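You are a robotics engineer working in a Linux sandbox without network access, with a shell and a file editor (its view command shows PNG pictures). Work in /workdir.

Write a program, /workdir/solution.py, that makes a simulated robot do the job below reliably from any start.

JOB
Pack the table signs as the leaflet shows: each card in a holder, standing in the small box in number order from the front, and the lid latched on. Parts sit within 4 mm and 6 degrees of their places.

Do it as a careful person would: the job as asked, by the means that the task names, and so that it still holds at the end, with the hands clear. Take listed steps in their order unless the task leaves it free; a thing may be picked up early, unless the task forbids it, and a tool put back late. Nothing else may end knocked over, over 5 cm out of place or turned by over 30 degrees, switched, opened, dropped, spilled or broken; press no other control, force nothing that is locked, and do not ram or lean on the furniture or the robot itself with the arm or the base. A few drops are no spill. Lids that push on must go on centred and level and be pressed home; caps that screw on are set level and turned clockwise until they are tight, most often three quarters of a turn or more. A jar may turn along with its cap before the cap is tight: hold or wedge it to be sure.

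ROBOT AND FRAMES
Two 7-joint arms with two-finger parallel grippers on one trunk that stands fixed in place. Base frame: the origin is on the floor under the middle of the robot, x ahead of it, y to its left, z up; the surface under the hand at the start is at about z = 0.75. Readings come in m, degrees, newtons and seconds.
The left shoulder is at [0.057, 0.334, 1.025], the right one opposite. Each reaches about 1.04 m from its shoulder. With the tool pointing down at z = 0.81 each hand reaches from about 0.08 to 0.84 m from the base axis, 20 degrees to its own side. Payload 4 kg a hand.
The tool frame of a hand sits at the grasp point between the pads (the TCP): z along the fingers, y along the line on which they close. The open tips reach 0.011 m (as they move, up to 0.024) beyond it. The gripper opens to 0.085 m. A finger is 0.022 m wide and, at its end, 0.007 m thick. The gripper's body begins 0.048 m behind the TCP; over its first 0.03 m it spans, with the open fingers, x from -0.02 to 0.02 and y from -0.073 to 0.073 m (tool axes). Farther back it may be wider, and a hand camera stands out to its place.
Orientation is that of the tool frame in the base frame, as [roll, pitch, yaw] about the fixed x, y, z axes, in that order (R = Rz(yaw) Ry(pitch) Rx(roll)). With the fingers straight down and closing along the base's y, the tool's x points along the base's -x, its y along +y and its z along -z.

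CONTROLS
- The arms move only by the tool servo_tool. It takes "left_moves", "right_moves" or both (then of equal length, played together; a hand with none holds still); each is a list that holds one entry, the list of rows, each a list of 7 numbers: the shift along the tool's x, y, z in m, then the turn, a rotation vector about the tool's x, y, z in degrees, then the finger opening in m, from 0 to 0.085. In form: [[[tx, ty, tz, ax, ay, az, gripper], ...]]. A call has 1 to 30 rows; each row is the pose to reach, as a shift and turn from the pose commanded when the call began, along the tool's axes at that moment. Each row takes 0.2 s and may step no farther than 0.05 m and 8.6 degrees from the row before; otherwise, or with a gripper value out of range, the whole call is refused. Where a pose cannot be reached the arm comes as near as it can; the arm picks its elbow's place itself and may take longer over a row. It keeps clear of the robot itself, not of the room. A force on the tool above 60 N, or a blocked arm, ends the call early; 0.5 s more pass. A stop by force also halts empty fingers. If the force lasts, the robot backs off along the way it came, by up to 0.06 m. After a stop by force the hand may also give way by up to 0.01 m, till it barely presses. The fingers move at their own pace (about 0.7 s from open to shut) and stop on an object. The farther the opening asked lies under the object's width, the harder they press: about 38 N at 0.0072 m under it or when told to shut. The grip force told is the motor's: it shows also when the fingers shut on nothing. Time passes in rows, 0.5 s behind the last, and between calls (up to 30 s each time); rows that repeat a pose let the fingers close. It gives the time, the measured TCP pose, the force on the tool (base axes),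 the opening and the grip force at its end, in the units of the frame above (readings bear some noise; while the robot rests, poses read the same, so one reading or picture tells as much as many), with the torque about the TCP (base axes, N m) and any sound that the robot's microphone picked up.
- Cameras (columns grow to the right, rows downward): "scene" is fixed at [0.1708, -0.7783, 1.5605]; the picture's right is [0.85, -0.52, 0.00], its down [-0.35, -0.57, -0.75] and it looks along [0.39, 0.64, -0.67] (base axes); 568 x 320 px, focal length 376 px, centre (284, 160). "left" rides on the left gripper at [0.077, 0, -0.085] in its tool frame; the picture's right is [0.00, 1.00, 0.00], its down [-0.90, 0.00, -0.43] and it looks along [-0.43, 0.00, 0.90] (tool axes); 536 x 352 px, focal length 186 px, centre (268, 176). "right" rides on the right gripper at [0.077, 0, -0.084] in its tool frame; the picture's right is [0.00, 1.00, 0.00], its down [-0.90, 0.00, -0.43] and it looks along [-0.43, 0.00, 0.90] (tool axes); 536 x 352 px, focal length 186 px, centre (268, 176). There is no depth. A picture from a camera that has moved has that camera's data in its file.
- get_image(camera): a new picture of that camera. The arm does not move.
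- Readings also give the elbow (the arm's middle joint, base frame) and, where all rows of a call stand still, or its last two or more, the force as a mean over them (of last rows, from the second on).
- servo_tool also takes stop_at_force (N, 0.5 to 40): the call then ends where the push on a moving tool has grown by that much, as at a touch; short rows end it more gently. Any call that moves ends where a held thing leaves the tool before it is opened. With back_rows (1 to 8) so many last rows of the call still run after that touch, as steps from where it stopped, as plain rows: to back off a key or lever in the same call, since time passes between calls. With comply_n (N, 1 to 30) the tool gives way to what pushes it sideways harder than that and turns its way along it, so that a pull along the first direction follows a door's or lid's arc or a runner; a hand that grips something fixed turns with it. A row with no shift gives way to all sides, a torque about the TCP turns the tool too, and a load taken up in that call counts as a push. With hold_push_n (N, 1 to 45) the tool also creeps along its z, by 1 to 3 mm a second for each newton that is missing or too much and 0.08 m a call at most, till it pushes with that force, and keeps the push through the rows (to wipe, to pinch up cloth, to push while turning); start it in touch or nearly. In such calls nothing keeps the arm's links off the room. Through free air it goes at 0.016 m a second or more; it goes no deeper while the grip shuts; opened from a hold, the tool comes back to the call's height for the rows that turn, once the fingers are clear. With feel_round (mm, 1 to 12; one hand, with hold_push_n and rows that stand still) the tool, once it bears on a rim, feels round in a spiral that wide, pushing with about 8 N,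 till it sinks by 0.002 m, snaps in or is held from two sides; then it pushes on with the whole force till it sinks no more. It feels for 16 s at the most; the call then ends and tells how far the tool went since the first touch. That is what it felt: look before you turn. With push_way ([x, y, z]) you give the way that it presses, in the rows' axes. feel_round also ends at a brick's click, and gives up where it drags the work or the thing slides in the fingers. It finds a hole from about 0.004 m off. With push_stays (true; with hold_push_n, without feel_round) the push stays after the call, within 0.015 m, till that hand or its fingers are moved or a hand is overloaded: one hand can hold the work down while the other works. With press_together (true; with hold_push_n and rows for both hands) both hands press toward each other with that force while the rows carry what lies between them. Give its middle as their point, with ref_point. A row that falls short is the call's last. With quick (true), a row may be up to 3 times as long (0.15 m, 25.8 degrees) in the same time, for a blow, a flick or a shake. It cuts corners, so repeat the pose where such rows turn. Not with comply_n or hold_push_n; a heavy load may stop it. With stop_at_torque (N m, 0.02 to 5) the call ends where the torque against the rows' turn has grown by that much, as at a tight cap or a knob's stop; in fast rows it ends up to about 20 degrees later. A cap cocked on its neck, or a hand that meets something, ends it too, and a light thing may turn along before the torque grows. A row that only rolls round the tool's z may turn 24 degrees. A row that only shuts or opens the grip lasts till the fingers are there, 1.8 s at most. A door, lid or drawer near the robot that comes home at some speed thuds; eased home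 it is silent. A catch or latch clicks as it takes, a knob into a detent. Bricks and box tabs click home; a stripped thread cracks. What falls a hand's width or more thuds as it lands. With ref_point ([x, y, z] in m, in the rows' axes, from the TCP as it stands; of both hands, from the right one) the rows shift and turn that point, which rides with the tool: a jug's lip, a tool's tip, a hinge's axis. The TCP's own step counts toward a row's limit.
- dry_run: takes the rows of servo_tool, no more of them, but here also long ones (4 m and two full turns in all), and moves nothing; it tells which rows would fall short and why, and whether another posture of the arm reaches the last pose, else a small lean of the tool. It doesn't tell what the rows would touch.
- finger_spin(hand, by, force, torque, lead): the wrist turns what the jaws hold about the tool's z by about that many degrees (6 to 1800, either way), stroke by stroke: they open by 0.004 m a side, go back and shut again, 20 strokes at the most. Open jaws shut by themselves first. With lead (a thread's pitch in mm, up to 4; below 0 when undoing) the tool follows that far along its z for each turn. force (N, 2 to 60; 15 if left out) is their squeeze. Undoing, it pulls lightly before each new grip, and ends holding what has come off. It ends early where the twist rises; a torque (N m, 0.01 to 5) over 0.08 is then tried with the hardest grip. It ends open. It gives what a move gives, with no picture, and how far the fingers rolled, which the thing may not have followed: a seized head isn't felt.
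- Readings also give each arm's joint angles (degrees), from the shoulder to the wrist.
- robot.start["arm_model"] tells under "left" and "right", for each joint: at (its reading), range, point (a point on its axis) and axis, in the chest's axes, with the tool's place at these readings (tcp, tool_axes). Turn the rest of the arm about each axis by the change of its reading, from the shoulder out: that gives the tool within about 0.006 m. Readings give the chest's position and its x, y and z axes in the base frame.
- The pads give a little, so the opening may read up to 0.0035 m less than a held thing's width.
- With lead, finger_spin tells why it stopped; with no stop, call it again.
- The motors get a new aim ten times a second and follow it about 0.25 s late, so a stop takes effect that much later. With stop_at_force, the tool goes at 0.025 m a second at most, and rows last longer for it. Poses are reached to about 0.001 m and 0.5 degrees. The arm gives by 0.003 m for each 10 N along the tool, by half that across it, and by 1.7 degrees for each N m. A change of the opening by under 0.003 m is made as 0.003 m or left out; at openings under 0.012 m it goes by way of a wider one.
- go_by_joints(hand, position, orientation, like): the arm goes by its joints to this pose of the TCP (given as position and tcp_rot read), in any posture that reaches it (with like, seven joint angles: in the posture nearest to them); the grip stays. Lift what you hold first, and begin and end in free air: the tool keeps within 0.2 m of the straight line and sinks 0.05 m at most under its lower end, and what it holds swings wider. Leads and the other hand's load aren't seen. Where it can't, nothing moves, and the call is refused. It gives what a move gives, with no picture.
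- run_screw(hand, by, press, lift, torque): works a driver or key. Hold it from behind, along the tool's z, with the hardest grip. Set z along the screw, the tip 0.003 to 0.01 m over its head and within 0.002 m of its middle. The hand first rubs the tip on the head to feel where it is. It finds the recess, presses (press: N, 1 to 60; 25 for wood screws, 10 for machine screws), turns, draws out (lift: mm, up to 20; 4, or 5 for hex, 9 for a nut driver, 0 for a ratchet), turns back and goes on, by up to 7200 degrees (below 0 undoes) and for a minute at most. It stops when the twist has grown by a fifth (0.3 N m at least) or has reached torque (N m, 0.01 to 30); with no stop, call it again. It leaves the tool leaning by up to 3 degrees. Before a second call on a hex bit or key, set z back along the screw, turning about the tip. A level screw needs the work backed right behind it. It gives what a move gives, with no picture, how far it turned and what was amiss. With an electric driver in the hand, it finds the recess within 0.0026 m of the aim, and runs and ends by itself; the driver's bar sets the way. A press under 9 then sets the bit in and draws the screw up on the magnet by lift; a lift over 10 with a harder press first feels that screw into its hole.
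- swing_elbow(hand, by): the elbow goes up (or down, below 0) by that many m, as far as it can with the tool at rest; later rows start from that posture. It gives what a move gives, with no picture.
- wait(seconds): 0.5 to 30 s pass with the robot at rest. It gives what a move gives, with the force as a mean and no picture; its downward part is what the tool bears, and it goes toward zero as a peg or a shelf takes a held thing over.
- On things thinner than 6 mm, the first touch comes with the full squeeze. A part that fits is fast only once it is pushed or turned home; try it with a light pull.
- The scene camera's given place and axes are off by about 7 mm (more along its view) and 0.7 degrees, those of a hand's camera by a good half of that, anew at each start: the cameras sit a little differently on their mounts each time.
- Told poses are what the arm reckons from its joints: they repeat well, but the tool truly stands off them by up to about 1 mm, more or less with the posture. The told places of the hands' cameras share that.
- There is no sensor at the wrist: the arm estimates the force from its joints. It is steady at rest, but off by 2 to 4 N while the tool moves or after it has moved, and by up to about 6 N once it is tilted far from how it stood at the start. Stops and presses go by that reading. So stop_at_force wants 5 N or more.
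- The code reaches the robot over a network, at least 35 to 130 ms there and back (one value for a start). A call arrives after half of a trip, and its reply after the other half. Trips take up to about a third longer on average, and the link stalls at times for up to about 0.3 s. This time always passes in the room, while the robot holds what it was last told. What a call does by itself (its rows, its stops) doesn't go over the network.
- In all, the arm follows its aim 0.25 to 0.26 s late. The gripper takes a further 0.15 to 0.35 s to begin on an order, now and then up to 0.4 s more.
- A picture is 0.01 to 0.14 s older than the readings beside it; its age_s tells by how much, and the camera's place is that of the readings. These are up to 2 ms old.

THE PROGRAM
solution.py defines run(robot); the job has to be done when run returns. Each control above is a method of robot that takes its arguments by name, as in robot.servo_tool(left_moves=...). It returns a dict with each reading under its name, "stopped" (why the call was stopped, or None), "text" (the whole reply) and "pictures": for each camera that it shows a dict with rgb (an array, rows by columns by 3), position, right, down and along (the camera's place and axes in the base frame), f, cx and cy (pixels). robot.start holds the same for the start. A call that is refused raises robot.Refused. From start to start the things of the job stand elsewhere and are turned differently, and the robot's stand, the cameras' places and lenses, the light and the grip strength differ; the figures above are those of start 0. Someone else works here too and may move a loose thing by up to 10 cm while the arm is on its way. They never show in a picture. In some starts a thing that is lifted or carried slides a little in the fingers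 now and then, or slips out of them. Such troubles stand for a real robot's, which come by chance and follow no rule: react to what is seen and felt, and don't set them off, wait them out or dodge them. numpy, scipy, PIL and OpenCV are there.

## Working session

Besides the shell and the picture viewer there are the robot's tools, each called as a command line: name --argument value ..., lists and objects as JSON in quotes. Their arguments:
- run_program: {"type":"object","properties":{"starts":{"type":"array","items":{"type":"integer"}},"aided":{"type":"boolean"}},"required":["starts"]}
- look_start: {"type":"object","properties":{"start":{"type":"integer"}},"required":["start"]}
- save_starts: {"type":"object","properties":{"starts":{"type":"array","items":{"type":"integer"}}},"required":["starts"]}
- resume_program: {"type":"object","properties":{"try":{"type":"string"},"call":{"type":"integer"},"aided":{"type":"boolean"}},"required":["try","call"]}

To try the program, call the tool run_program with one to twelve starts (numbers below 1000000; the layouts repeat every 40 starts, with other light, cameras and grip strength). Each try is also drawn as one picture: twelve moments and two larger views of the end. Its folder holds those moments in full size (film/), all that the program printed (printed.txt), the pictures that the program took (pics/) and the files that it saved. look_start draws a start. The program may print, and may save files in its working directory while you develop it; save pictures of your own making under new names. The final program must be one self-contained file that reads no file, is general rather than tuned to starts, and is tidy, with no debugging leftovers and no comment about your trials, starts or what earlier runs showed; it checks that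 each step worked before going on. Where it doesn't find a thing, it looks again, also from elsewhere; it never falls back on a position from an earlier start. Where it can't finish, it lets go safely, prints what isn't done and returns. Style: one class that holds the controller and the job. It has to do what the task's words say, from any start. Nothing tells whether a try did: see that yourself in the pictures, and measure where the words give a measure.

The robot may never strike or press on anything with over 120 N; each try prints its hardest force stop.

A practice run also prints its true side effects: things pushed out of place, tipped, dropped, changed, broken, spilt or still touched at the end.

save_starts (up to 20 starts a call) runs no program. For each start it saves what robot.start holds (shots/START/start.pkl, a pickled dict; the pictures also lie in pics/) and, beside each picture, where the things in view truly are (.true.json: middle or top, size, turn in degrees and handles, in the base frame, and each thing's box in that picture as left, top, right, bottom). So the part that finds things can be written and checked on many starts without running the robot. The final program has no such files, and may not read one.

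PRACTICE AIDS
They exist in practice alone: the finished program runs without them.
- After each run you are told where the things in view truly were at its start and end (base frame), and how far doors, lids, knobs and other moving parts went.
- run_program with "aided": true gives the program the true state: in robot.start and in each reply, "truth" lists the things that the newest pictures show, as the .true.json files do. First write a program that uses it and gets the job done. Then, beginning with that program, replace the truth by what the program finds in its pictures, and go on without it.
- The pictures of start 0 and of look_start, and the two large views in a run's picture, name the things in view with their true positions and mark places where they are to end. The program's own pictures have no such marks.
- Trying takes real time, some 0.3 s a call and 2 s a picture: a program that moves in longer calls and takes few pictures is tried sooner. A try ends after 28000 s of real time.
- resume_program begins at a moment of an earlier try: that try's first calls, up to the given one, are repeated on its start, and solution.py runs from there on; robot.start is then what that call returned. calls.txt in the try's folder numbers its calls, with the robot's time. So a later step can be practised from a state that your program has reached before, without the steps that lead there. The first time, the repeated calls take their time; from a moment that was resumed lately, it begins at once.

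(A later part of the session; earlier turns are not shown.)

run_program --starts '[160,161,162,163,164,165,166,167,168,169]' --aided true

```text
start 160: the program crashed; ended at 61 s after 33 calls; force stops 0; side effects: sign holder is still touched; picture: runs/106_start160/film.png
truly, at the start (base frame, m): small clear box middle [0.541, -0.086, 0.797], turned -88.0 degrees; lid with the black handle middle [0.522, -0.376, 0.769], turned 48.0 degrees; acrylic sign holder middle [0.411, 0.137, 0.781], turned -90.0 degrees; red table card middle [0.538, 0.329, 0.791], turned -10.0 degrees; acrylic sign holder middle [0.51, 0.139, 0.781], turned -88.0 degrees; yellow table card middle [0.528, 0.27, 0.791], turned -10.0 degrees; acrylic sign holder middle [0.58, 0.132, 0.781], turned -93.0 degrees; green table card middle [0.543, 0.359, 0.791], turned -10.0 degrees; acrylic sign holder middle [0.701, 0.138, 0.781], turned -62.0 degrees; blue table card middle [0.532, 0.296, 0.791], turned -10.0 degrees; right latch of the small box middle [0.545, -0.2, 0.81], turned to 158.0 degrees (shut 0.0, open 158.0); left latch of the small box middle [0.537, 0.027, 0.81], turned to 158.0 degrees (shut 0.0, open 158.0); card rack middle [0.535, 0.313, 0.76], turned -10.0 degrees; marker pack middle [0.465, 0.435, 0.759], turned -3.0 degrees; red timer middle [0.615, 0.435, 0.759], turned -95.0 degrees; table sign leaflet middle [0.759, -0.29, 0.895], turned -90.0 degrees
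truly, at the end (base frame, m): small clear box middle [0.541, -0.086, 0.797], turned -88.0 degrees; lid with the black handle middle [0.522, -0.376, 0.769], turned 48.0 degrees; acrylic sign holder middle [0.411, 0.137, 0.781], turned -90.0 degrees; red table card middle [0.538, 0.329, 0.791], turned -10.0 degrees; acrylic sign holder middle [0.597, -0.085, 0.902], turned -88.0 degrees; yellow table card middle [0.528, 0.27, 0.791], turned -10.0 degrees; acrylic sign holder middle [0.58, 0.132, 0.781], turned -93.0 degrees; green table card middle [0.543, 0.359, 0.791], turned -10.0 degrees; acrylic sign holder middle [0.701, 0.138, 0.781], turned -62.0 degrees; blue table card middle [0.532, 0.296, 0.791], turned -10.0 degrees; right latch of the small box middle [0.545, -0.2, 0.81], turned to 158.0 degrees (shut 0.0, open 158.0); left latch of the small box middle [0.537, 0.027, 0.81], turned to 158.0 degrees (shut 0.0, open 158.0); marker pack middle [0.465, 0.435, 0.759], turned -3.0 degrees; table sign leaflet middle [0.759, -0.29, 0.895], turned -90.0 degrees; brown kit box left front ear middle [0.417, 0.591, 0.751], turned to -0.0 degrees (shut 90.0, open 0.0); brown kit box inner wall middle [0.54, 0.531, 0.751], turned to -0.0 degrees (shut 90.0, open 0.0)
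truly, parts that move: right latch of the small box turns from 0 (shut) to 158 (open) degrees: 158 at the start, 158 to 158 on the way, 158 at the end; left latch of the small box turns from 0 (shut) to 158 (open) degrees: 158 at the start, 158 to 158 on the way, 158 at the end; brown kit box inner wall turns from 90 (shut) to 0 (open) degrees: -0 at the start, -0 to -0 on the way, -0 at the end; brown kit box left front ear turns from 90 (shut) to 0 (open) degrees: -0 at the start, -0 to -0 on the way, -0 at the end; brown kit box wall top turns from 90 (shut) to 0 (open) degrees: -0 at the start, -0 to -0 on the way, -0 at the end; brown kit box front wall turns from 90 (shut) to 0 (open) degrees: -0 at the start, -0 to -0 on the way, -0 at the end
  (call 8, picture 0)
Traceback (most recent call last):
  File "solution.py", line 1476, in run
    try: d.run()
         ~~~~~^^
  File "solution.py", line 1359, in run
    missing = self.undone(self.filling()) or self.close()
              ~~~~~~~~~~~^^^^^^^^^^^^^^^^
  File "solution.py", line 1330, in undone
    return next((missing for missing, *step in steps if not self.persist(*step)), None)
  File "solution.py", line 1330, in <genexpr>
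    return next((missing for missing, *step in steps if not self.persist(*step)), None)
                                                            ~~~~~~~~~~~~^^^^^^^
  File "solution.py", line 1317, in persist
    act(*what)
    ~~~^^^^^^^
  File "solution.py", line 875, in fill_bay
    if self.enter_bay(hand, colour):
       ~~~~~~~~~~~~~~^^^^^^^^^^^^^^
  File "solution.py", line 866, in enter_bay
    return self.seat(hand, entry)
           ~~~~~~~~~^^^^^^^^^^^^^
  File "solution.py", line 593, in seat
    height = self.set_down(hand, place, lowest)
TypeError: Dev.set_down() takes 3 positional arguments but 4 were given

start 161: the program crashed; ended at 63 s after 33 calls; force stops 0; side effects: sign holder is still touched; picture: runs/106_start161/film.png
truly, at the start (base frame, m): small clear box middle [0.675, -0.17, 0.797], turned -94.0 degrees; lid with the black handle middle [0.662, -0.463, 0.769], turned 3.0 degrees; acrylic sign holder middle [0.552, 0.058, 0.781], turned -83.0 degrees; red table card middle [0.621, 0.24, 0.791], turned 7.0 degrees; acrylic sign holder middle [0.623, 0.065, 0.781], turned -93.0 degrees; yellow table card middle [0.629, 0.18, 0.791], turned 7.0 degrees; acrylic sign holder middle [0.698, 0.048, 0.781], turned -97.0 degrees; green table card middle [0.617, 0.27, 0.791], turned 7.0 degrees; acrylic sign holder middle [0.846, -0.012, 0.781], turned -95.0 degrees; blue table card middle [0.626, 0.206, 0.791], turned 7.0 degrees; right latch of the small box middle [0.667, -0.284, 0.81], turned to 158.0 degrees (shut 0.0, open 158.0); left latch of the small box middle [0.683, -0.057, 0.81], turned to 158.0 degrees (shut 0.0, open 158.0); card rack middle [0.623, 0.223, 0.76], turned 7.0 degrees; marker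 pack middle [0.615, 0.335, 0.759], turned -3.0 degrees
truly, at the end (base frame, m): small clear box middle [0.675, -0.17, 0.797], turned -94.0 degrees; lid with the black handle middle [0.662, -0.463, 0.769], turned 3.0 degrees; acrylic sign holder middle [0.552, 0.058, 0.781], turned -83.0 degrees; red table card middle [0.621, 0.24, 0.791], turned 7.0 degrees; acrylic sign holder middle [0.623, 0.065, 0.781], turned -93.0 degrees; yellow table card middle [0.629, 0.18, 0.791], turned 7.0 degrees; acrylic sign holder middle [0.732, -0.174, 0.902], turned -94.0 degrees; green table card middle [0.617, 0.27, 0.791], turned 7.0 degrees; acrylic sign holder middle [0.846, -0.012, 0.781], turned -95.0 degrees; blue table card middle [0.626, 0.206, 0.791], turned 7.0 degrees; right latch of the small box middle [0.667, -0.284, 0.81], turned to 158.0 degrees (shut 0.0, open 158.0); left latch of the small box middle [0.683, -0.057, 0.81], turned to 158.0 degrees (shut 0.0, open 158.0); table sign leaflet middle [0.892, -0.366, 0.895], turned -88.0 degrees; brown kit box left front ear middle [0.567, 0.491, 0.751], turned to -0.0 degrees (shut 90.0, open 0.0); brown kit box left side middle [0.567, 0.613, 0.751], turned to 0.0 degrees (shut 90.0, open 0.0); marker pack middle [0.615, 0.335, 0.759], turned -3.0 degrees
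truly, parts that move: right latch of the small box turns from 0 (shut) to 158 (open) degrees: 158 at the start, 158 to 158 on the way, 158 at the end; left latch of the small box turns from 0 (shut) to 158 (open) degrees: 158 at the start, 158 to 158 on the way, 158 at the end; brown kit box left front ear turns from 90 (shut) to 0 (open) degrees: -0 at the start, -0 to -0 on the way, -0 at the end; brown kit box inner wall turns from 90 (shut) to 0 (open) degrees: -0 at the start, -0 to -0 on the way, -0 at the end; brown kit box wall top turns from 90 (shut) to 0 (open) degrees: -0 at the start, -0 to -0 on the way, -0 at the end; brown kit box left side turns from 90 (shut) to 0 (open) degrees: 0 at the start, 0 to 0 on the way, 0 at the end; brown kit box front wall turns from 90 (shut) to 0 (open) degrees: -0 at the start, -0 to -0 on the way, -0 at the end
  (call 8, picture 0)
Traceback (most recent call last):
  File "solution.py", line 1476, in run
    try: d.run()
         ~~~~~^^
  File "solution.py", line 1359, in run
    missing = self.undone(self.filling()) or self.close()
              ~~~~~~~~~~~^^^^^^^^^^^^^^^^
  File "solution.py", line 1330, in undone
    return next((missing for missing, *step in steps if not self.persist(*step)), None)
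  File "solution.py", line 1330, in <genexpr>
    return next((missing for missing, *step in steps if not self.persist(*step)), None)
                                                            ~~~~~~~~~~~~^^^^^^^
  File "solution.py", line 1317, in persist
    act(*what)
    ~~~^^^^^^^
  File "solution.py", line 875, in fill_bay
    if self.enter_bay(hand, colour):
       ~~~~~~~~~~~~~~^^^^^^^^^^^^^^
  File "solution.py", line 866, in enter_bay
    return self.seat(hand, entry)
           ~~~~~~~~~^^^^^^^^^^^^^
  File "solution.py", line 593, in seat
    height = self.set_down(hand, place, lowest)
TypeError: Dev.set_down() takes 3 positional arguments but 4 were given

start 162: the program crashed; ended at 62 s after 33 calls; force stops 0; side effects: sign holder is still touched; picture: runs/106_start162/film.png
truly, at the start (base frame, m): small clear box middle [0.561, -0.097, 0.797], turned -107.0 degrees; lid with the black handle middle [0.553, -0.414, 0.769], turned -50.0 degrees; acrylic sign holder middle [0.447, 0.132, 0.781], turned -84.0 degrees; red table card middle [0.511, 0.315, 0.791], turned 5.0 degrees; acrylic sign holder middle [0.53, 0.139, 0.781], turned -89.0 degrees; yellow table card middle [0.516, 0.256, 0.791], turned 5.0 degrees; acrylic sign holder middle [0.606, 0.132, 0.781], turned -86.0 degrees; green table card middle [0.508, 0.345, 0.791], turned 5.0 degrees; acrylic sign holder middle [0.752, 0.117, 0.781], turned -86.0 degrees; blue table card middle [0.514, 0.282, 0.791], turned 5.0 degrees; right latch of the small box middle [0.528, -0.205, 0.81], turned to 158.0 degrees (shut 0.0, open 158.0); card rack middle [0.513, 0.299, 0.76], turned 5.0 degrees; left latch of the small box middle [0.595, 0.012, 0.81], turned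 to 158.0 degrees (shut 0.0, open 158.0); marker pack middle [0.515, 0.435, 0.759], turned -3.0 degrees
truly, at the end (base frame, m): small clear box middle [0.561, -0.097, 0.797], turned -107.0 degrees; lid with the black handle middle [0.553, -0.414, 0.769], turned -50.0 degrees; acrylic sign holder middle [0.447, 0.132, 0.781], turned -84.0 degrees; red table card middle [0.511, 0.315, 0.791], turned 5.0 degrees; acrylic sign holder middle [0.614, -0.113, 0.902], turned -107.0 degrees; yellow table card middle [0.516, 0.256, 0.791], turned 5.0 degrees; acrylic sign holder middle [0.606, 0.132, 0.781], turned -86.0 degrees; green table card middle [0.508, 0.345, 0.791], turned 5.0 degrees; acrylic sign holder middle [0.752, 0.117, 0.781], turned -86.0 degrees; blue table card middle [0.514, 0.282, 0.791], turned 5.0 degrees; left latch of the small box middle [0.595, 0.012, 0.81], turned to 158.0 degrees (shut 0.0, open 158.0); right latch of the small box middle [0.528, -0.205, 0.81], turned to 158.0 degrees (shut 0.0, open 158.0); marker pack middle [0.515, 0.435, 0.759], turned -3.0 degrees; brown kit box left front ear middle [0.467, 0.591, 0.751], turned to -0.0 degrees (shut 90.0, open 0.0); table sign leaflet middle [0.805, -0.305, 0.895], turned -92.0 degrees; brown kit box inner wall middle [0.59, 0.531, 0.751], turned to -0.0 degrees (shut 90.0, open 0.0)
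truly, parts that move: right latch of the small box turns from 0 (shut) to 158 (open) degrees: 158 at the start, 158 to 158 on the way, 158 at the end; left latch of the small box turns from 0 (shut) to 158 (open) degrees: 158 at the start, 158 to 158 on the way, 158 at the end; brown kit box inner wall turns from 90 (shut) to 0 (open) degrees: -0 at the start, -0 to -0 on the way, -0 at the end; brown kit box left front ear turns from 90 (shut) to 0 (open) degrees: -0 at the start, -0 to -0 on the way, -0 at the end; brown kit box wall top turns from 90 (shut) to 0 (open) degrees: -0 at the start, -0 to -0 on the way, -0 at the end
  (call 8, picture 0)
Traceback (most recent call last):
  File "solution.py", line 1476, in run
    try: d.run()
         ~~~~~^^
  File "solution.py", line 1359, in run
    missing = self.undone(self.filling()) or self.close()
              ~~~~~~~~~~~^^^^^^^^^^^^^^^^
  File "solution.py", line 1330, in undone
    return next((missing for missing, *step in steps if not self.persist(*step)), None)
  File "solution.py", line 1330, in <genexpr>
    return next((missing for missing, *step in steps if not self.persist(*step)), None)
                                                            ~~~~~~~~~~~~^^^^^^^
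  File "solution.py", line 1317, in persist
    act(*what)
    ~~~^^^^^^^
  File "solution.py", line 875, in fill_bay
    if self.enter_bay(hand, colour):
       ~~~~~~~~~~~~~~^^^^^^^^^^^^^^
  File "solution.py", line 866, in enter_bay
    return self.seat(hand, entry)
           ~~~~~~~~~^^^^^^^^^^^^^
  File "solution.py", line 593, in seat
    height = self.set_down(hand, place, lowest)
TypeError: Dev.set_down() takes 3 positional arguments but 4 were given

start 163: the program crashed; ended at 64 s after 33 calls; force stops 0; side effects: sign holder is still touched; picture: runs/106_start163/film.png
truly, at the start (base frame, m): small clear box middle [0.607, -0.134, 0.797], turned -92.0 degrees; lid with the black handle middle [0.646, -0.438, 0.769], turned 175.0 degrees; acrylic sign holder middle [0.513, 0.16, 0.781], turned 91.0 degrees; red table card middle [0.706, 0.272, 0.791], turned -7.0 degrees; acrylic sign holder middle [0.582, 0.077, 0.781], turned -91.0 degrees; yellow table card middle [0.699, 0.212, 0.791], turned -7.0 degrees; acrylic sign holder middle [0.664, 0.096, 0.781], turned -85.0 degrees; green table card middle [0.71, 0.302, 0.791], turned -7.0 degrees; acrylic sign holder middle [0.812, 0.062, 0.781], turned -73.0 degrees; blue table card middle [0.702, 0.238, 0.791], turned -7.0 degrees; marker pack middle [0.565, 0.385, 0.759], turned -3.0 degrees; card rack middle [0.704, 0.255, 0.76], turned -7.0 degrees; right latch of the small box middle [0.603, -0.247, 0.81], turned to 158.0 degrees (shut 0.0, open 158.0); left latch of the small box middle [0.611, -0.02, 0.81], turned to 158.0 degrees (shut 0.0, open 158.0); red timer middle [0.715, 0.385, 0.759], turned -95.0 degrees; brown kit box inner wall middle [0.64, 0.481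, 0.751], turned to -0.0 degrees (shut 90.0, open 0.0)
truly, at the end (base frame, m): small clear box middle [0.607, -0.134, 0.797], turned -92.0 degrees; lid with the black handle middle [0.646, -0.438, 0.769], turned 175.0 degrees; acrylic sign holder middle [0.513, 0.16, 0.781], turned 91.0 degrees; red table card middle [0.706, 0.272, 0.791], turned -7.0 degrees; acrylic sign holder middle [0.663, -0.136, 0.903], turned -92.0 degrees; yellow table card middle [0.699, 0.212, 0.791], turned -7.0 degrees; acrylic sign holder middle [0.664, 0.096, 0.781], turned -85.0 degrees; green table card middle [0.71, 0.302, 0.791], turned -7.0 degrees; acrylic sign holder middle [0.812, 0.062, 0.781], turned -73.0 degrees; blue table card middle [0.702, 0.238, 0.791], turned -7.0 degrees; right latch of the small box middle [0.603, -0.247, 0.81], turned to 158.0 degrees (shut 0.0, open 158.0); left latch of the small box middle [0.611, -0.02, 0.81], turned to 158.0 degrees (shut 0.0, open 158.0); table sign leaflet middle [0.85, -0.305, 0.895], turned -88.0 degrees; brown kit box left front ear middle [0.517, 0.541, 0.751], turned to -0.0 degrees (shut 90.0, open 0.0); marker pack middle [0.565, 0.385, 0.759], turned -3.0 degrees; brown kit box left side middle [0.517, 0.663, 0.751], turned to 0.0 degrees (shut 90.0, open 0.0)
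truly, parts that move: right latch of the small box turns from 0 (shut) to 158 (open) degrees: 158 at the start, 158 to 158 on the way, 158 at the end; left latch of the small box turns from 0 (shut) to 158 (open) degrees: 158 at the start, 158 to 158 on the way, 158 at the end; brown kit box inner wall turns from 90 (shut) to 0 (open) degrees: -0 at the start, -0 to -0 on the way, -0 at the end; brown kit box wall top turns from 90 (shut) to 0 (open) degrees: -0 at the start, -0 to -0 on the way, -0 at the end; brown kit box left front ear turns from 90 (shut) to 0 (open) degrees: -0 at the start, -0 to -0 on the way, -0 at the end; brown kit box left side turns from 90 (shut) to 0 (open) degrees: 0 at the start, 0 to 0 on the way, 0 at the end
  (call 8, picture 0)
Traceback (most recent call last):
  File "solution.py", line 1476, in run
    try: d.run()
         ~~~~~^^
  File "solution.py", line 1359, in run
    missing = self.undone(self.filling()) or self.close()
              ~~~~~~~~~~~^^^^^^^^^^^^^^^^
  File "solution.py", line 1330, in undone
    return next((missing for missing, *step in steps if not self.persist(*step)), None)
  File "solution.py", line 1330, in <genexpr>
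    return next((missing for missing, *step in steps if not self.persist(*step)), None)
                                                            ~~~~~~~~~~~~^^^^^^^
  File "solution.py", line 1317, in persist
    act(*what)
    ~~~^^^^^^^
  File "solution.py", line 875, in fill_bay
    if self.enter_bay(hand, colour):
       ~~~~~~~~~~~~~~^^^^^^^^^^^^^^
  File "solution.py", line 866, in enter_bay
    return self.seat(hand, entry)
           ~~~~~~~~~^^^^^^^^^^^^^
  File "solution.py", line 593, in seat
    height = self.set_down(hand, place, lowest)
TypeError: Dev.set_down() takes 3 positional arguments but 4 were given

start 164: the program crashed; ended at 61 s after 33 calls; force stops 0; side effects: sign holder is still touched; picture: runs/106_start164/film.png
truly, at the start (base frame, m): small clear box middle [0.528, -0.191, 0.797], turned -93.0 degrees; lid with the black handle middle [0.487, -0.474, 0.769], turned -114.0 degrees; acrylic sign holder middle [0.425, 0.063, 0.781], turned -80.0 degrees; red table card middle [0.566, 0.236, 0.791], turned -10.0 degrees; acrylic sign holder middle [0.491, 0.057, 0.781], turned -89.0 degrees; yellow table card middle [0.556, 0.177, 0.791], turned -10.0 degrees; acrylic sign holder middle [0.561, 0.037, 0.781], turned -94.0 degrees; green table card middle [0.572, 0.266, 0.791], turned -10.0 degrees; acrylic sign holder middle [0.683, 0.02, 0.781], turned -91.0 degrees; blue table card middle [0.56, 0.203, 0.791], turned -10.0 degrees; right latch of the small box middle [0.522, -0.304, 0.81], turned to 158.0 degrees (shut 0.0, open 158.0); left latch of the small box middle [0.533, -0.077, 0.81], turned to 158.0 degrees (shut 0.0, open 158.0); table sign leaflet middle [0.747, -0.402, 0.895], turned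 -91.0 degrees; card rack middle [0.563, 0.219, 0.76], turned -10.0 degrees; marker pack middle [0.465, 0.335, 0.759], turned -3.0 degrees; red timer middle [0.615, 0.335, 0.759], turned -95.0 degrees
truly, at the end (base frame, m): small clear box middle [0.528, -0.191, 0.797], turned -93.0 degrees; lid with the black handle middle [0.487, -0.474, 0.769], turned -114.0 degrees; acrylic sign holder middle [0.425, 0.063, 0.781], turned -80.0 degrees; red table card middle [0.566, 0.236, 0.791], turned -10.0 degrees; acrylic sign holder middle [0.583, -0.193, 0.902], turned -93.0 degrees; yellow table card middle [0.556, 0.177, 0.791], turned -10.0 degrees; acrylic sign holder middle [0.561, 0.037, 0.781], turned -94.0 degrees; green table card middle [0.572, 0.266, 0.791], turned -10.0 degrees; acrylic sign holder middle [0.683, 0.02, 0.781], turned -91.0 degrees; blue table card middle [0.56, 0.203, 0.791], turned -10.0 degrees; left latch of the small box middle [0.533, -0.077, 0.81], turned to 158.0 degrees (shut 0.0, open 158.0); right latch of the small box middle [0.522, -0.304, 0.81], turned to 158.0 degrees (shut 0.0, open 158.0); brown kit box left front ear middle [0.417, 0.491, 0.751], turned to -0.0 degrees (shut 90.0, open 0.0); table sign leaflet middle [0.747, -0.402, 0.895], turned -91.0 degrees; brown kit box front wall middle [0.54, 0.49, 0.751], turned to -0.0 degrees (shut 90.0, open 0.0); brown kit box wall top middle [0.54, 0.46, 0.751], turned to -0.0 degrees (shut 90.0, open 0.0)
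truly, parts that move: right latch of the small box turns from 0 (shut) to 158 (open) degrees: 158 at the start, 158 to 158 on the way, 158 at the end; left latch of the small box turns from 0 (shut) to 158 (open) degrees: 158 at the start, 158 to 158 on the way, 158 at the end; brown kit box inner wall turns from 90 (shut) to 0 (open) degrees: -0 at the start, -0 to -0 on the way, -0 at the end; brown kit box wall top turns from 90 (shut) to 0 (open) degrees: -0 at the start, -0 to -0 on the way, -0 at the end; brown kit box left front ear turns from 90 (shut) to 0 (open) degrees: -0 at the start, -0 to -0 on the way, -0 at the end; brown kit box front wall turns from 90 (shut) to 0 (open) degrees: -0 at the start, -0 to -0 on the way, -0 at the end; brown kit box left side turns from 90 (shut) to 0 (open) degrees: 0 at the start, 0 to 0 on the way, 0 at the end
  (call 8, picture 0)
Traceback (most recent call last):
  File "solution.py", line 1476, in run
    try: d.run()
         ~~~~~^^
  File "solution.py", line 1359, in run
    missing = self.undone(self.filling()) or self.close()
              ~~~~~~~~~~~^^^^^^^^^^^^^^^^
  File "solution.py", line 1330, in undone
    return next((missing for missing, *step in steps if not self.persist(*step)), None)
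  File "solution.py", line 1330, in <genexpr>
    return next((missing for missing, *step in steps if not self.persist(*step)), None)
                                                            ~~~~~~~~~~~~^^^^^^^
  File "solution.py", line 1317, in persist
    act(*what)
    ~~~^^^^^^^
  File "solution.py", line 875, in fill_bay
    if self.enter_bay(hand, colour):
       ~~~~~~~~~~~~~~^^^^^^^^^^^^^^
  File "solution.py", line 866, in enter_bay
    return self.seat(hand, entry)
           ~~~~~~~~~^^^^^^^^^^^^^
  File "solution.py", line 593, in seat
    height = self.set_down(hand, place, lowest)
TypeError: Dev.set_down() takes 3 positional arguments but 4 were given

start 165: the program crashed; ended at 63 s after 34 calls; force stops 0; side effects: sign holder is still touched; picture: runs/106_start165/film.png
truly, at the start (base frame, m): small clear box middle [0.559, -0.038, 0.797], turned -91.0 degrees; lid with the black handle middle [0.591, -0.34, 0.769], turned 91.0 degrees; acrylic sign holder middle [0.467, 0.173, 0.781], turned -90.0 degrees; red table card middle [0.638, 0.368, 0.791], turned 9.0 degrees; acrylic sign holder middle [0.535, 0.173, 0.781], turned -95.0 degrees; yellow table card middle [0.648, 0.309, 0.791], turned 9.0 degrees; acrylic sign holder middle [0.614, 0.183, 0.781], turned -88.0 degrees; green table card middle [0.633, 0.398, 0.791], turned 9.0 degrees; acrylic sign holder middle [0.766, 0.141, 0.781], turned -106.0 degrees; blue table card middle [0.644, 0.335, 0.791], turned 9.0 degrees; right latch of the small box middle [0.558, -0.151, 0.81], turned to 158.0 degrees (shut 0.0, open 158.0); left latch of the small box middle [0.56, 0.076, 0.81], turned to 158.0 degrees (shut 0.0, open 158.0); table sign leaflet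 middle [0.804, -0.231, 0.895], turned -92.0 degrees; card rack middle [0.641, 0.351, 0.76], turned 9.0 degrees; marker pack middle [0.515, 0.485, 0.759], turned -3.0 degrees
truly, at the end (base frame, m): small clear box middle [0.559, -0.038, 0.797], turned -91.0 degrees; lid with the black handle middle [0.591, -0.34, 0.769], turned 91.0 degrees; acrylic sign holder middle [0.467, 0.173, 0.781], turned -90.0 degrees; red table card middle [0.638, 0.368, 0.791], turned 9.0 degrees; acrylic sign holder middle [0.615, -0.039, 0.902], turned -90.0 degrees; yellow table card middle [0.648, 0.309, 0.791], turned 9.0 degrees; acrylic sign holder middle [0.614, 0.183, 0.781], turned -88.0 degrees; green table card middle [0.633, 0.398, 0.791], turned 9.0 degrees; acrylic sign holder middle [0.766, 0.141, 0.781], turned -106.0 degrees; blue table card middle [0.644, 0.335, 0.791], turned 9.0 degrees; right latch of the small box middle [0.558, -0.151, 0.81], turned to 158.0 degrees (shut 0.0, open 158.0); left latch of the small box middle [0.56, 0.076, 0.81], turned to 158.0 degrees (shut 0.0, open 158.0); marker pack middle [0.515, 0.485, 0.759], turned -3.0 degrees; table sign leaflet middle [0.804, -0.231, 0.895], turned -92.0 degrees; brown kit box left front ear middle [0.467, 0.641, 0.751], turned to -0.0 degrees (shut 90.0, open 0.0); brown kit box inner wall middle [0.59, 0.581, 0.751], turned to -0.0 degrees (shut 90.0, open 0.0)
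truly, parts that move: right latch of the small box turns from 0 (shut) to 158 (open) degrees: 158 at the start, 158 to 158 on the way, 158 at the end; left latch of the small box turns from 0 (shut) to 158 (open) degrees: 158 at the start, 158 to 158 on the way, 158 at the end; brown kit box left front ear turns from 90 (shut) to 0 (open) degrees: -0 at the start, -0 to -0 on the way, -0 at the end; brown kit box inner wall turns from 90 (shut) to 0 (open) degrees: -0 at the start, -0 to -0 on the way, -0 at the end; brown kit box wall top turns from 90 (shut) to 0 (open) degrees: -0 at the start, -0 to -0 on the way, -0 at the end
  (call 9, picture 0)
Traceback (most recent call last):
  File "solution.py", line 1476, in run
    try: d.run()
         ~~~~~^^
  File "solution.py", line 1359, in run
    missing = self.undone(self.filling()) or self.close()
              ~~~~~~~~~~~^^^^^^^^^^^^^^^^
  File "solution.py", line 1330, in undone
    return next((missing for missing, *step in steps if not self.persist(*step)), None)
  File "solution.py", line 1330, in <genexpr>
    return next((missing for missing, *step in steps if not self.persist(*step)), None)
                                                            ~~~~~~~~~~~~^^^^^^^
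  File "solution.py", line 1317, in persist
    act(*what)
    ~~~^^^^^^^
  File "solution.py", line 875, in fill_bay
    if self.enter_bay(hand, colour):
       ~~~~~~~~~~~~~~^^^^^^^^^^^^^^
  File "solution.py", line 866, in enter_bay
    return self.seat(hand, entry)
           ~~~~~~~~~^^^^^^^^^^^^^
  File "solution.py", line 593, in seat
    height = self.set_down(hand, place, lowest)
TypeError: Dev.set_down() takes 3 positional arguments but 4 were given

start 166: the program crashed; ended at 134 s after 56 calls; force stops 0; side effects: sign holder is still touched; picture: runs/106_start166/film.png
truly, at the start (base frame, m): small clear box middle [0.572, -0.183, 0.797], turned -90.0 degrees; lid with the black handle middle [0.565, -0.449, 0.769], turned -176.0 degrees; acrylic sign holder middle [0.457, 0.04, 0.781], turned -92.0 degrees; red table card middle [0.704, 0.222, 0.791], turned 16.0 degrees; acrylic sign holder middle [0.538, 0.054, 0.781], turned -83.0 degrees; yellow table card middle [0.721, 0.164, 0.791], turned 16.0 degrees; acrylic sign holder middle [0.623, 0.039, 0.781], turned -85.0 degrees; green table card middle [0.696, 0.251, 0.791], turned 16.0 degrees; acrylic sign holder middle [0.81, -0.001, 0.781], turned -64.0 degrees; blue table card middle [0.714, 0.19, 0.791], turned 16.0 degrees; left latch of the small box middle [0.573, -0.07, 0.81], turned to 158.0 degrees (shut 0.0, open 158.0); right latch of the small box middle [0.572, -0.297, 0.81], turned to 158.0 degrees (shut 0.0, open 158.0); marker pack middle [0.515, 0.335, 0.759], turned -3.0 degrees
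truly, at the end (base frame, m): small clear box middle [0.572, -0.183, 0.797], turned -90.0 degrees; lid with the black handle middle [0.565, -0.449, 0.769], turned -176.0 degrees; acrylic sign holder middle [0.457, 0.04, 0.781], turned -92.0 degrees; red table card middle [0.704, 0.222, 0.791], turned 16.0 degrees; acrylic sign holder middle [0.556, 0.14, 0.781], turned -84.0 degrees; yellow table card middle [0.721, 0.164, 0.791], turned 16.0 degrees; acrylic sign holder middle [0.628, -0.184, 0.903], turned -91.0 degrees; green table card middle [0.696, 0.251, 0.791], turned 16.0 degrees; acrylic sign holder middle [0.81, -0.001, 0.781], turned -64.0 degrees; blue table card middle [0.714, 0.19, 0.791], turned 16.0 degrees; right latch of the small box middle [0.572, -0.297, 0.81], turned to 158.0 degrees (shut 0.0, open 158.0); left latch of the small box middle [0.573, -0.07, 0.81], turned to 158.0 degrees (shut 0.0, open 158.0); brown kit box left front ear middle [0.467, 0.491, 0.751], turned to -0.0 degrees (shut 90.0, open 0.0); brown kit box left side middle [0.467, 0.613, 0.751], turned to 0.0 degrees (shut 90.0, open 0.0); brown kit box front wall middle [0.59, 0.49, 0.751], turned to -0.0 degrees (shut 90.0, open 0.0); brown kit box wall top middle [0.59, 0.46, 0.751], turned to -0.0 degrees (shut 90.0, open 0.0)
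truly, parts that move: left latch of the small box turns from 0 (shut) to 158 (open) degrees: 158 at the start, 158 to 158 on the way, 158 at the end; right latch of the small box turns from 0 (shut) to 158 (open) degrees: 158 at the start, 158 to 158 on the way, 158 at the end; brown kit box inner wall turns from 90 (shut) to 0 (open) degrees: -0 at the start, -0 to -0 on the way, -0 at the end; brown kit box wall top turns from 90 (shut) to 0 (open) degrees: -0 at the start, -0 to -0 on the way, -0 at the end; brown kit box left front ear turns from 90 (shut) to 0 (open) degrees: -0 at the start, -0 to -0 on the way, -0 at the end; brown kit box left side turns from 90 (shut) to 0 (open) degrees: 0 at the start, 0 to 0 on the way, 0 at the end; brown kit box front wall turns from 90 (shut) to 0 (open) degrees: -0 at the start, -0 to -0 on the way, -0 at the end
  (call 8, picture 0)
Trouble: the holder has been moved.
  (call 26, picture 8)
Traceback (most recent call last):
  File "solution.py", line 1476, in run
    try: d.run()
         ~~~~~^^
  File "solution.py", line 1359, in run
    missing = self.undone(self.filling()) or self.close()
              ~~~~~~~~~~~^^^^^^^^^^^^^^^^
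  File "solution.py", line 1330, in undone
    return next((missing for missing, *step in steps if not self.persist(*step)), None)
  File "solution.py", line 1330, in <genexpr>
    return next((missing for missing, *step in steps if not self.persist(*step)), None)
                                                            ~~~~~~~~~~~~^^^^^^^
  File "solution.py", line 1317, in persist
    act(*what)
    ~~~^^^^^^^
  File "solution.py", line 875, in fill_bay
    if self.enter_bay(hand, colour):
       ~~~~~~~~~~~~~~^^^^^^^^^^^^^^
  File "solution.py", line 866, in enter_bay
    return self.seat(hand, entry)
           ~~~~~~~~~^^^^^^^^^^^^^
  File "solution.py", line 593, in seat
    height = self.set_down(hand, place, lowest)
TypeError: Dev.set_down() takes 3 positional arguments but 4 were given

start 167: the program crashed; ended at 96 s after 52 calls; force stops 0; side effects: sign holder is still touched; picture: runs/106_start167/film.png
truly, at the start (base frame, m): small clear box middle [0.609, -0.194, 0.797], turned -81.0 degrees; lid with the black handle middle [0.636, -0.47, 0.769], turned -72.0 degrees; acrylic sign holder middle [0.516, 0.04, 0.781], turned -84.0 degrees; red table card middle [0.663, 0.236, 0.791], turned -7.0 degrees; acrylic sign holder middle [0.598, 0.029, 0.781], turned -88.0 degrees; yellow table card middle [0.656, 0.176, 0.791], turned -7.0 degrees; acrylic sign holder middle [0.68, 0.047, 0.781], turned -86.0 degrees; green table card middle [0.667, 0.265, 0.791], turned -7.0 degrees; acrylic sign holder middle [0.824, -0.002, 0.781], turned -88.0 degrees; blue table card middle [0.659, 0.202, 0.791], turned -7.0 degrees; right latch of the small box middle [0.627, -0.306, 0.81], turned to 158.0 degrees (shut 0.0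, open 158.0); left latch of the small box middle [0.59, -0.082, 0.81], turned to 158.0 degrees (shut 0.0, open 158.0); brown kit box left side middle [0.517, 0.613, 0.751], turned to 0.0 degrees (shut 90.0, open 0.0); brown kit box left back ear middle [0.517, 0.736, 0.751], turned to 0.0 degrees (shut 90.0, open 0.0); brown kit box left front ear middle [0.517, 0.491, 0.751], turned to -0.0 degrees (shut 90.0, open 0.0); brown kit box middle [0.64, 0.613, 0.751], turned 0.0 degrees
truly, at the end (base frame, m): small clear box middle [0.609, -0.194, 0.797], turned -81.0 degrees; lid with the black handle middle [0.636, -0.47, 0.769], turned -72.0 degrees; acrylic sign holder middle [0.516, 0.04, 0.781], turned -84.0 degrees; red table card middle [0.663, 0.236, 0.791], turned -7.0 degrees; acrylic sign holder middle [0.664, -0.185, 0.902], turned -80.0 degrees; yellow table card middle [0.656, 0.176, 0.791], turned -7.0 degrees; acrylic sign holder middle [0.68, 0.047, 0.781], turned -86.0 degrees; green table card middle [0.667, 0.265, 0.791], turned -7.0 degrees; acrylic sign holder middle [0.824, -0.002, 0.781], turned -88.0 degrees; blue table card middle [0.659, 0.202, 0.791], turned -7.0 degrees; left latch of the small box middle [0.59, -0.082, 0.81], turned to 158.0 degrees (shut 0.0, open 158.0); right latch of the small box middle [0.627, -0.306, 0.81], turned to 158.0 degrees (shut 0.0, open 158.0); brown kit box left front ear middle [0.517, 0.491, 0.751], turned to -0.0 degrees (shut 90.0, open 0.0); table sign leaflet middle [0.858, -0.39, 0.895], turned -90.0 degrees; brown kit box left side middle [0.517, 0.613, 0.751], turned to 0.0 degrees (shut 90.0, open 0.0); marker pack middle [0.565, 0.335, 0.759], turned -3.0 degrees
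truly, parts that move: right latch of the small box turns from 0 (shut) to 158 (open) degrees: 158 at the start, 158 to 158 on the way, 158 at the end; left latch of the small box turns from 0 (shut) to 158 (open) degrees: 158 at the start, 158 to 158 on the way, 158 at the end; brown kit box left side turns from 90 (shut) to 0 (open) degrees: 0 at the start, 0 to 0 on the way, 0 at the end; brown kit box left back ear turns from 90 (shut) to 0 (open) degrees: 0 at the start, 0 to 0 on the way, 0 at the end; brown kit box left front ear turns from 90 (shut) to 0 (open) degrees: -0 at the start, -0 to -0 on the way, -0 at the end; brown kit box front wall turns from 90 (shut) to 0 (open) degrees: -0 at the start, -0 to -0 on the way, -0 at the end; brown kit box wall top turns from 90 (shut) to 0 (open) degrees: -0 at the start, -0 to -0 on the way, -0 at the end; brown kit box inner wall turns from 90 (shut) to 0 (open) degrees: -0 at the start, -0 to -0 on the way, -0 at the end
  (call 8, picture 0)
Trouble: something is in the way of the right hand.
  (call 26, picture 7)
Traceback (most recent call last):
  File "solution.py", line 1476, in run
    try: d.run()
         ~~~~~^^
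  File "solution.py", line 1359, in run
    missing = self.undone(self.filling()) or self.close()
              ~~~~~~~~~~~^^^^^^^^^^^^^^^^
  File "solution.py", line 1330, in undone
    return next((missing for missing, *step in steps if not self.persist(*step)), None)
  File "solution.py", line 1330, in <genexpr>
    return next((missing for missing, *step in steps if not self.persist(*step)), None)
                                                            ~~~~~~~~~~~~^^^^^^^
  File "solution.py", line 1317, in persist
    act(*what)
    ~~~^^^^^^^
  File "solution.py", line 875, in fill_bay
    if self.enter_bay(hand, colour):
       ~~~~~~~~~~~~~~^^^^^^^^^^^^^^
  File "solution.py", line 866, in enter_bay
    return self.seat(hand, entry)
           ~~~~~~~~~^^^^^^^^^^^^^
  File "solution.py", line 593, in seat
    height = self.set_down(hand, place, lowest)
TypeError: Dev.set_down() takes 3 positional arguments but 4 were given

start 168: the program crashed; ended at 62 s after 33 calls; force stops 0; side effects: sign holder is still touched; picture: runs/106_start168/film.png
truly, at the start (base frame, m): small clear box middle [0.546, -0.188, 0.797], turned -102.0 degrees; lid with the black handle middle [0.573, -0.476, 0.769], turned -90.0 degrees; acrylic sign holder middle [0.452, 0.08, 0.781], turned -89.0 degrees; red table card middle [0.579, 0.214, 0.791], turned 9.0 degrees; acrylic sign holder middle [0.545, 0.033, 0.781], turned -90.0 degrees; yellow table card middle [0.589, 0.155, 0.791], turned 9.0 degrees; acrylic sign holder middle [0.608, 0.032, 0.781], turned -92.0 degrees; green table card middle [0.574, 0.244, 0.791], turned 9.0 degrees; acrylic sign holder middle [0.781, -0.046, 0.781], turned -116.0 degrees; blue table card middle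 [0.585, 0.181, 0.791], turned 9.0 degrees; right latch of the small box middle [0.522, -0.299, 0.81], turned to 158.0 degrees (shut 0.0, open 158.0); left latch of the small box middle [0.57, -0.077, 0.81], turned to 158.0 degrees (shut 0.0, open 158.0); card rack middle [0.582, 0.198, 0.76], turned 9.0 degrees; marker pack middle [0.515, 0.335, 0.759], turned -3.0 degrees; table sign leaflet middle [0.794, -0.391, 0.895], turned -92.0 degrees; red timer middle [0.665, 0.335, 0.759], turned -95.0 degrees
truly, at the end (base frame, m): small clear box middle [0.546, -0.188, 0.797], turned -102.0 degrees; lid with the black handle middle [0.573, -0.476, 0.769], turned -90.0 degrees; acrylic sign holder middle [0.452, 0.08, 0.781], turned -89.0 degrees; red table card middle [0.579, 0.214, 0.791], turned 9.0 degrees; acrylic sign holder middle [0.6, -0.2, 0.902], turned -102.0 degrees; yellow table card middle [0.589, 0.155, 0.791], turned 9.0 degrees; acrylic sign holder middle [0.608, 0.032, 0.781], turned -92.0 degrees; green table card middle [0.574, 0.244, 0.791], turned 9.0 degrees; acrylic sign holder middle [0.781, -0.046, 0.781], turned -116.0 degrees; blue table card middle [0.585, 0.181, 0.791], turned 9.0 degrees; right latch of the small box middle [0.522, -0.299, 0.81], turned to 158.0 degrees (shut 0.0, open 158.0); left latch of the small box middle [0.57, -0.077, 0.81], turned to 158.0 degrees (shut 0.0, open 158.0); brown kit box left front ear middle [0.467, 0.491, 0.751], turned to -0.0 degrees (shut 90.0, open 0.0); table sign leaflet middle [0.794, -0.391, 0.895], turned -92.0 degrees; brown kit box left side middle [0.467, 0.613, 0.751], turned to 0.0 degrees (shut 90.0, open 0.0); brown kit box front wall middle [0.59, 0.49, 0.751], turned to -0.0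 degrees (shut 90.0, open 0.0)
truly, parts that move: right latch of the small box turns from 0 (shut) to 158 (open) degrees: 158 at the start, 158 to 158 on the way, 158 at the end; left latch of the small box turns from 0 (shut) to 158 (open) degrees: 158 at the start, 158 to 158 on the way, 158 at the end; brown kit box inner wall turns from 90 (shut) to 0 (open) degrees: -0 at the start, -0 to -0 on the way, -0 at the end; brown kit box wall top turns from 90 (shut) to 0 (open) degrees: -0 at the start, -0 to -0 on the way, -0 at the end; brown kit box left front ear turns from 90 (shut) to 0 (open) degrees: -0 at the start, -0 to -0 on the way, -0 at the end; brown kit box left side turns from 90 (shut) to 0 (open) degrees: 0 at the start, 0 to 0 on the way, 0 at the end; brown kit box front wall turns from 90 (shut) to 0 (open) degrees: -0 at the start, -0 to -0 on the way, -0 at the end
  (call 8, picture 0)
Traceback (most recent call last):
  File "solution.py", line 1476, in run
    try: d.run()
         ~~~~~^^
  File "solution.py", line 1359, in run
    missing = self.undone(self.filling()) or self.close()
              ~~~~~~~~~~~^^^^^^^^^^^^^^^^
  File "solution.py", line 1330, in undone
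    return next((missing for missing, *step in steps if not self.persist(*step)), None)
  File "solution.py", line 1330, in <genexpr>
    return next((missing for missing, *step in steps if not self.persist(*step)), None)
                                                            ~~~~~~~~~~~~^^^^^^^
  File "solution.py", line 1317, in persist
    act(*what)
    ~~~^^^^^^^
  File "solution.py", line 875, in fill_bay
    if self.enter_bay(hand, colour):
       ~~~~~~~~~~~~~~^^^^^^^^^^^^^^
  File "solution.py", line 866, in enter_bay
    return self.seat(hand, entry)
           ~~~~~~~~~^^^^^^^^^^^^^
  File "solution.py", line 593, in seat
    height = self.set_down(hand, place, lowest)
TypeError: Dev.set_down() takes 3 positional arguments but 4 were given

start 169: the program crashed; ended at 64 s after 33 calls; force stops 0; side effects: sign holder is still touched; picture: runs/106_start169/film.png
truly, at the start (base frame, m): small clear box middle [0.571, -0.218, 0.797], turned -82.0 degrees; lid with the black handle middle [0.566, -0.489, 0.769], turned -72.0 degrees; acrylic sign holder middle [0.463, 0.025, 0.781], turned -84.0 degrees; red table card middle [0.685, 0.228, 0.791], turned -15.0 degrees; acrylic sign holder middle [0.541, 0.034, 0.781], turned -103.0 degrees; yellow table card middle [0.669, 0.17, 0.791], turned -15.0 degrees; acrylic sign holder middle [0.622, 0.016, 0.781], turned -95.0 degrees; green table card middle [0.693, 0.257, 0.791], turned -15.0 degrees; acrylic sign holder middle [0.785, -0.019, 0.781], turned -82.0 degrees; blue table card middle [0.676, 0.195, 0.791], turned -15.0 degrees; left latch of the small box middle [0.556, -0.105, 0.81], turned to 158.0 degrees (shut 0.0, open 158.0); right latch of the small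 box middle [0.586, -0.33, 0.81], turned to 158.0 degrees (shut 0.0, open 158.0); marker pack middle [0.515, 0.335, 0.759], turned -3.0 degrees; card rack middle [0.681, 0.212, 0.76], turned -15.0 degrees
truly, at the end (base frame, m): small clear box middle [0.571, -0.218, 0.797], turned -82.0 degrees; lid with the black handle middle [0.566, -0.489, 0.769], turned -72.0 degrees; acrylic sign holder middle [0.463, 0.025, 0.781], turned -84.0 degrees; red table card middle [0.685, 0.228, 0.791], turned -15.0 degrees; acrylic sign holder middle [0.626, -0.211, 0.902], turned -82.0 degrees; yellow table card middle [0.669, 0.17, 0.791], turned -15.0 degrees; acrylic sign holder middle [0.622, 0.016, 0.781], turned -95.0 degrees; green table card middle [0.693, 0.257, 0.791], turned -15.0 degrees; acrylic sign holder middle [0.785, -0.019, 0.781], turned -82.0 degrees; blue table card middle [0.676, 0.195, 0.791], turned -15.0 degrees; right latch of the small box middle [0.586, -0.33, 0.81], turned to 158.0 degrees (shut 0.0, open 158.0); left latch of the small box middle [0.556, -0.105, 0.81], turned to 158.0 degrees (shut 0.0, open 158.0); brown kit box left front ear middle [0.467, 0.491, 0.751], turned to -0.0 degrees (shut 90.0, open 0.0); table sign leaflet middle [0.797, -0.399, 0.895], turned -90.0 degrees; brown kit box left side middle [0.467, 0.613, 0.751], turned to 0.0 degrees (shut 90.0, open 0.0); brown kit box front wall middle [0.59, 0.49, 0.751], turned to -0.0 degrees (shut 90.0, open 0.0)
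truly, parts that move: left latch of the small box turns from 0 (shut) to 158 (open) degrees: 158 at the start, 158 to 158 on the way, 158 at the end; right latch of the small box turns from 0 (shut) to 158 (open) degrees: 158 at the start, 158 to 158 on the way, 158 at the end; brown kit box inner wall turns from 90 (shut) to 0 (open) degrees: -0 at the start, -0 to -0 on the way, -0 at the end; brown kit box wall top turns from 90 (shut) to 0 (open) degrees: -0 at the start, -0 to -0 on the way, -0 at the end; brown kit box left front ear turns from 90 (shut) to 0 (open) degrees: -0 at the start, -0 to -0 on the way, -0 at the end; brown kit box left side turns from 90 (shut) to 0 (open) degrees: 0 at the start, 0 to 0 on the way, 0 at the end; brown kit box front wall turns from 90 (shut) to 0 (open) degrees: -0 at the start, -0 to -0 on the way, -0 at the end
  (call 8, picture 0)
Traceback (most recent call last):
  File "solution.py", line 1476, in run
    try: d.run()
         ~~~~~^^
  File "solution.py", line 1359, in run
    missing = self.undone(self.filling()) or self.close()
              ~~~~~~~~~~~^^^^^^^^^^^^^^^^
  File "solution.py", line 1330, in undone
    return next((missing for missing, *step in steps if not self.persist(*step)), None)
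  File "solution.py", line 1330, in <genexpr>
    return next((missing for missing, *step in steps if not self.persist(*step)), None)
                                                            ~~~~~~~~~~~~^^^^^^^
  File "solution.py", line 1317, in persist
    act(*what)
    ~~~^^^^^^^
  File "solution.py", line 875, in fill_bay
    if self.enter_bay(hand, colour):
       ~~~~~~~~~~~~~~^^^^^^^^^^^^^^
  File "solution.py", line 866, in enter_bay
    return self.seat(hand, entry)
           ~~~~~~~~~^^^^^^^^^^^^^
  File "solution.py", line 593, in seat
    height = self.set_down(hand, place, lowest)
TypeError: Dev.set_down() takes 3 positional arguments but 4 were given
```

```bash
cd /workdir; cat src/dev.py
```

```text
# ---- development only
import pickle, sys
np.set_printoptions(precision=1, suppress=True, linewidth=170)
LOG = open("log.txt", "w", buffering=1)
JOINTS = open("joints.txt", "w", buffering=1)
def caller(skip=("look", "note", "play", "move", "carry", "travel", "fingers", "<listcomp>", "<genexpr>", "locate", "inspect", "find_box", "refine", "logged", "settle", "missed", "both", "rise", "check_bays", "path")):
    f = sys._getframe(2)
    while f.f_code.co_name in skip: f = f.f_back
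    return f.f_code.co_name
def as_frame(t): return shift(t["centre"][0] * 1000, t["centre"][1] * 1000, t["foot_top_z"][0] * 1000) @ turn("z", t["yaw"])
plain_refine = refine
def logged(views, model, pose, spread, kind="pale", **kw):
    fit, q = plain_refine(views, model, pose, spread, kind, **kw)
    if sys._getframe(1).f_code.co_name in ("search", "calibrate", "search_askew", "<listcomp>", "<genexpr>") or tuple(spread[:2]) == (25, 25): return fit, q
    name = next((k for k, v in globals().items() if v is model and k.isupper()), "?")
    key = {"BOX": "small clear", "LID": "lid with", "HOLDER": "holder", "HOLDER_SIDE": "holder", "HOLDER_OUTLINE": "holder", "SHUT_BOX": "small clear"}.get(name, kind + " table")
    if name == "HOLDER" and q < 0.15 or caller() == "find_leaning": return fit, q
    ts = [t for t in getattr(views[-1], "truth", None) or [] if key in t["name"]]
    s = f"{getattr(views[-1], 'number', 0):3d} {caller():13s} {name:9s} {kind:6s} q {q:.2f} step {offset(fit, pose)}"
    if ts:
        mid = fit @ shift(z={"BOX": 47, "SHUT_BOX": 47, "LID": 19, "HOLDER": 31, "HOLDER_SIDE": 31, "HOLDER_OUTLINE": 31}.get(name, 35))
        t = min(ts, key=lambda t: norm(np.multiply(t["centre"], 1000) - mid[:3, 3]))
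        s += f" err {mid[:3, :3].T @ (mid[:3, 3] - np.multiply(t['centre'], 1000))} yaw {(yaw_of(fit) - t['yaw'] + 45) % 90 - 45:.1f} tilt {t['tilt']}"
    print(s, file=LOG)
    return fit, q
refine = logged
plain_latch = latch_angle
def latch_angle(view, box, hand):
    a = plain_latch(view, box, hand)
    print(f"{view.number:3d} latch {hand} {a} true", [t.get("now") for t in view.truth or [] if hand + " latch" in t["name"]], file=LOG)
    return a
class Dev(Packer):
    def __init__(self, robot):
        self.count = self.calls = 0
        if "RESUME" in globals():
            global calibrate
            calibrate = lambda hand: np.array(RESUME["mount"][hand])
            robot.start["pictures"] = {h: {"rgb": h} for h in SIDE}
            super().__init__(robot)
            self.calls = RESUME["call"]
            self.box = np.array(RESUME["box"])
            self.slots = {k: np.array(v) for k, v in RESUME["slots"].items()}; self.origin = {h: shift(560, 60, TABLE) for h in SIDE}
            self.cards = {k: np.array(v) for k, v in RESUME["cards"].items()}
            self.held = {k: np.array(v) for k, v in RESUME["held"].items() if 0.6 < self.gap(k) < 17}
            self.opening = {h: 0 if h in self.held else min(OPEN, max(0, self.gap(h))) for h in SIDE}
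            return
        super().__init__(robot)
        for hand in SIDE: cv2.imwrite(f"v_000_{hand}.png", robot.start["pictures"][hand]["rgb"][..., ::-1])
    def note(self, reply):
        self.calls += 1
        print(self.calls, caller(), *[np.round(reply[h + "_joint angles"]).astype(int) for h in SIDE if h + "_joint angles" in reply], file=JOINTS)
        heard = [l for l in reply["text"].split("\n") if l.startswith("heard")]
        if heard or reply.get("stopped"): print(f"    call {self.calls} t {reply['time_s']} {caller()} {heard} {(reply.get('stopped') or '')[:85]}", file=LOG)
        if caller() == "shut_latches" and "left_force" in reply and norm(reply["left_force"]) > 5: print("    push", self.calls, *[np.r_[(inv(self.box) @ np.r_[reply[h + "_force"], 0])[:3], (inv(self.box) @ shift(*np.multiply(reply[h + "_position"], 1000)) @ turn("xyz", reply[h + "_tcp_rot"]) @ (11, 0, TIP, 1))[1:3]] for h in SIDE], file=LOG)
        if any("thud" in l for l in heard): print("  thud", caller(), "call", self.calls)
        return super().note(reply)
    def settle(self, hand, goal, stopped, pressing):
        try: super().settle(hand, goal, stopped, pressing)
        finally: self.missed(hand, goal, stopped, pressing)
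    def missed(self, hand, goal, stopped, pressing):
        miss = offset(self.pose(hand), goal)
        if not (stopped or pressing) and caller() != "rub" and norm(miss[:3]) > 3: print("  MISS", caller(), hand, miss, attitude(goal), np.round(self.state[hand + "_joint angles"]), "call", self.calls)
    def set_down(self, hand, place):
        height = super().set_down(hand, place)
        print("    set down", offset(self.pose(hand) @ self.held[hand], place), file=LOG)
        if height > 7: print("  high touch", caller(), round(height, 1), "call", self.calls)
        return height
    def look(self, hand):
        view = super().look(hand)
        self.count += 1
        tag = caller()
        view.truth, view.number = self.state.get("truth"), self.count
        cv2.imwrite(f"v_{self.count:03d}_{tag}.png", view.rgb[..., ::-1].astype(np.uint8))
        pickle.dump(dict(hand=hand, tag=tag, call=self.calls, truth=view.truth, mount=self.mount[hand], box=self.box, slots=dict(self.slots), poses={h: self.pose(h) for h in SIDE}, gaps={h: self.gap(h) for h in SIDE}, held=dict(self.held)), open(f"v_{self.count:03d}_{tag}.pkl", "wb"))
        return view
    def survey(self):
        print(f"SURVEY call {self.calls} t {self.state['time_s']} picture {self.count + 1}", file=LOG)
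        if self.calls > 5: print(f"  (call {self.calls}, picture {self.count})")
        super().survey()
    def rescue(self, thing, plan, *a, **k):
        print("  rescue", (inv(self.box) @ thing @ (0, 0, 31, 1))[:3], Rotation.from_matrix(thing[:3, :3]).as_euler("xyz", degrees=True), plan[0], attitude(plan[2]), "call", self.calls, "picture", self.count)
        super().rescue(thing, plan, *a, **k)
    def find_card(self, colour):
        card, q = super().find_card(colour)
        rel = lambda p: (inv(self.box) @ p)[:3].round().astype(int).tolist()
        ts = [t for v in self.overview + self.inspect("right") for t in v.truth or [] if colour + " table" in t["name"]]
        print(f"  askew {q:.2f}", rel(card @ (0, 0, 35, 1)), round(np.degrees(np.arccos(card[2, 2]))), "true", [(rel(np.r_[np.multiply(t["centre"], 1000), 1]), t["tilt"]) for t in ts[-1:]], "call", self.calls, "picture", self.count)
        return card, q
    def right_sign(self):
        print("  right_sign", self.covered, [(c, round(o)) for c, o in self.leaning], "call", self.calls, "picture", self.count)
        super().right_sign()
    def fingers(self, hand, opening):
        super().fingers(hand, opening)
        if opening == 0: print("    shut", hand, round(self.gap(hand), 1), "call", self.calls, file=LOG)
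    def see_flat(self, hand, colour, guess):
        flat = super().see_flat(hand, colour, guess)
        print("  flat", hand, flat[:2, 3], round(yaw_of(flat)), "call", self.calls, "picture", self.count, file=LOG)
        return flat
    def plan_edge(self, flat):
        hand, goal = super().plan_edge(flat)
        print("  edge", self.edge[0, 3].round(), "lane", self.lane()[:2, 3], hand, goal[:2, 3], round(yaw_of(goal)), file=LOG)
        return hand, goal
def run(robot):
    d = globals().get('X', Dev)(robot)
    try: d.run()
    except KeyboardInterrupt: pass
    print("t", d.state["time_s"], "calls", d.calls, "pictures", d.count)
```

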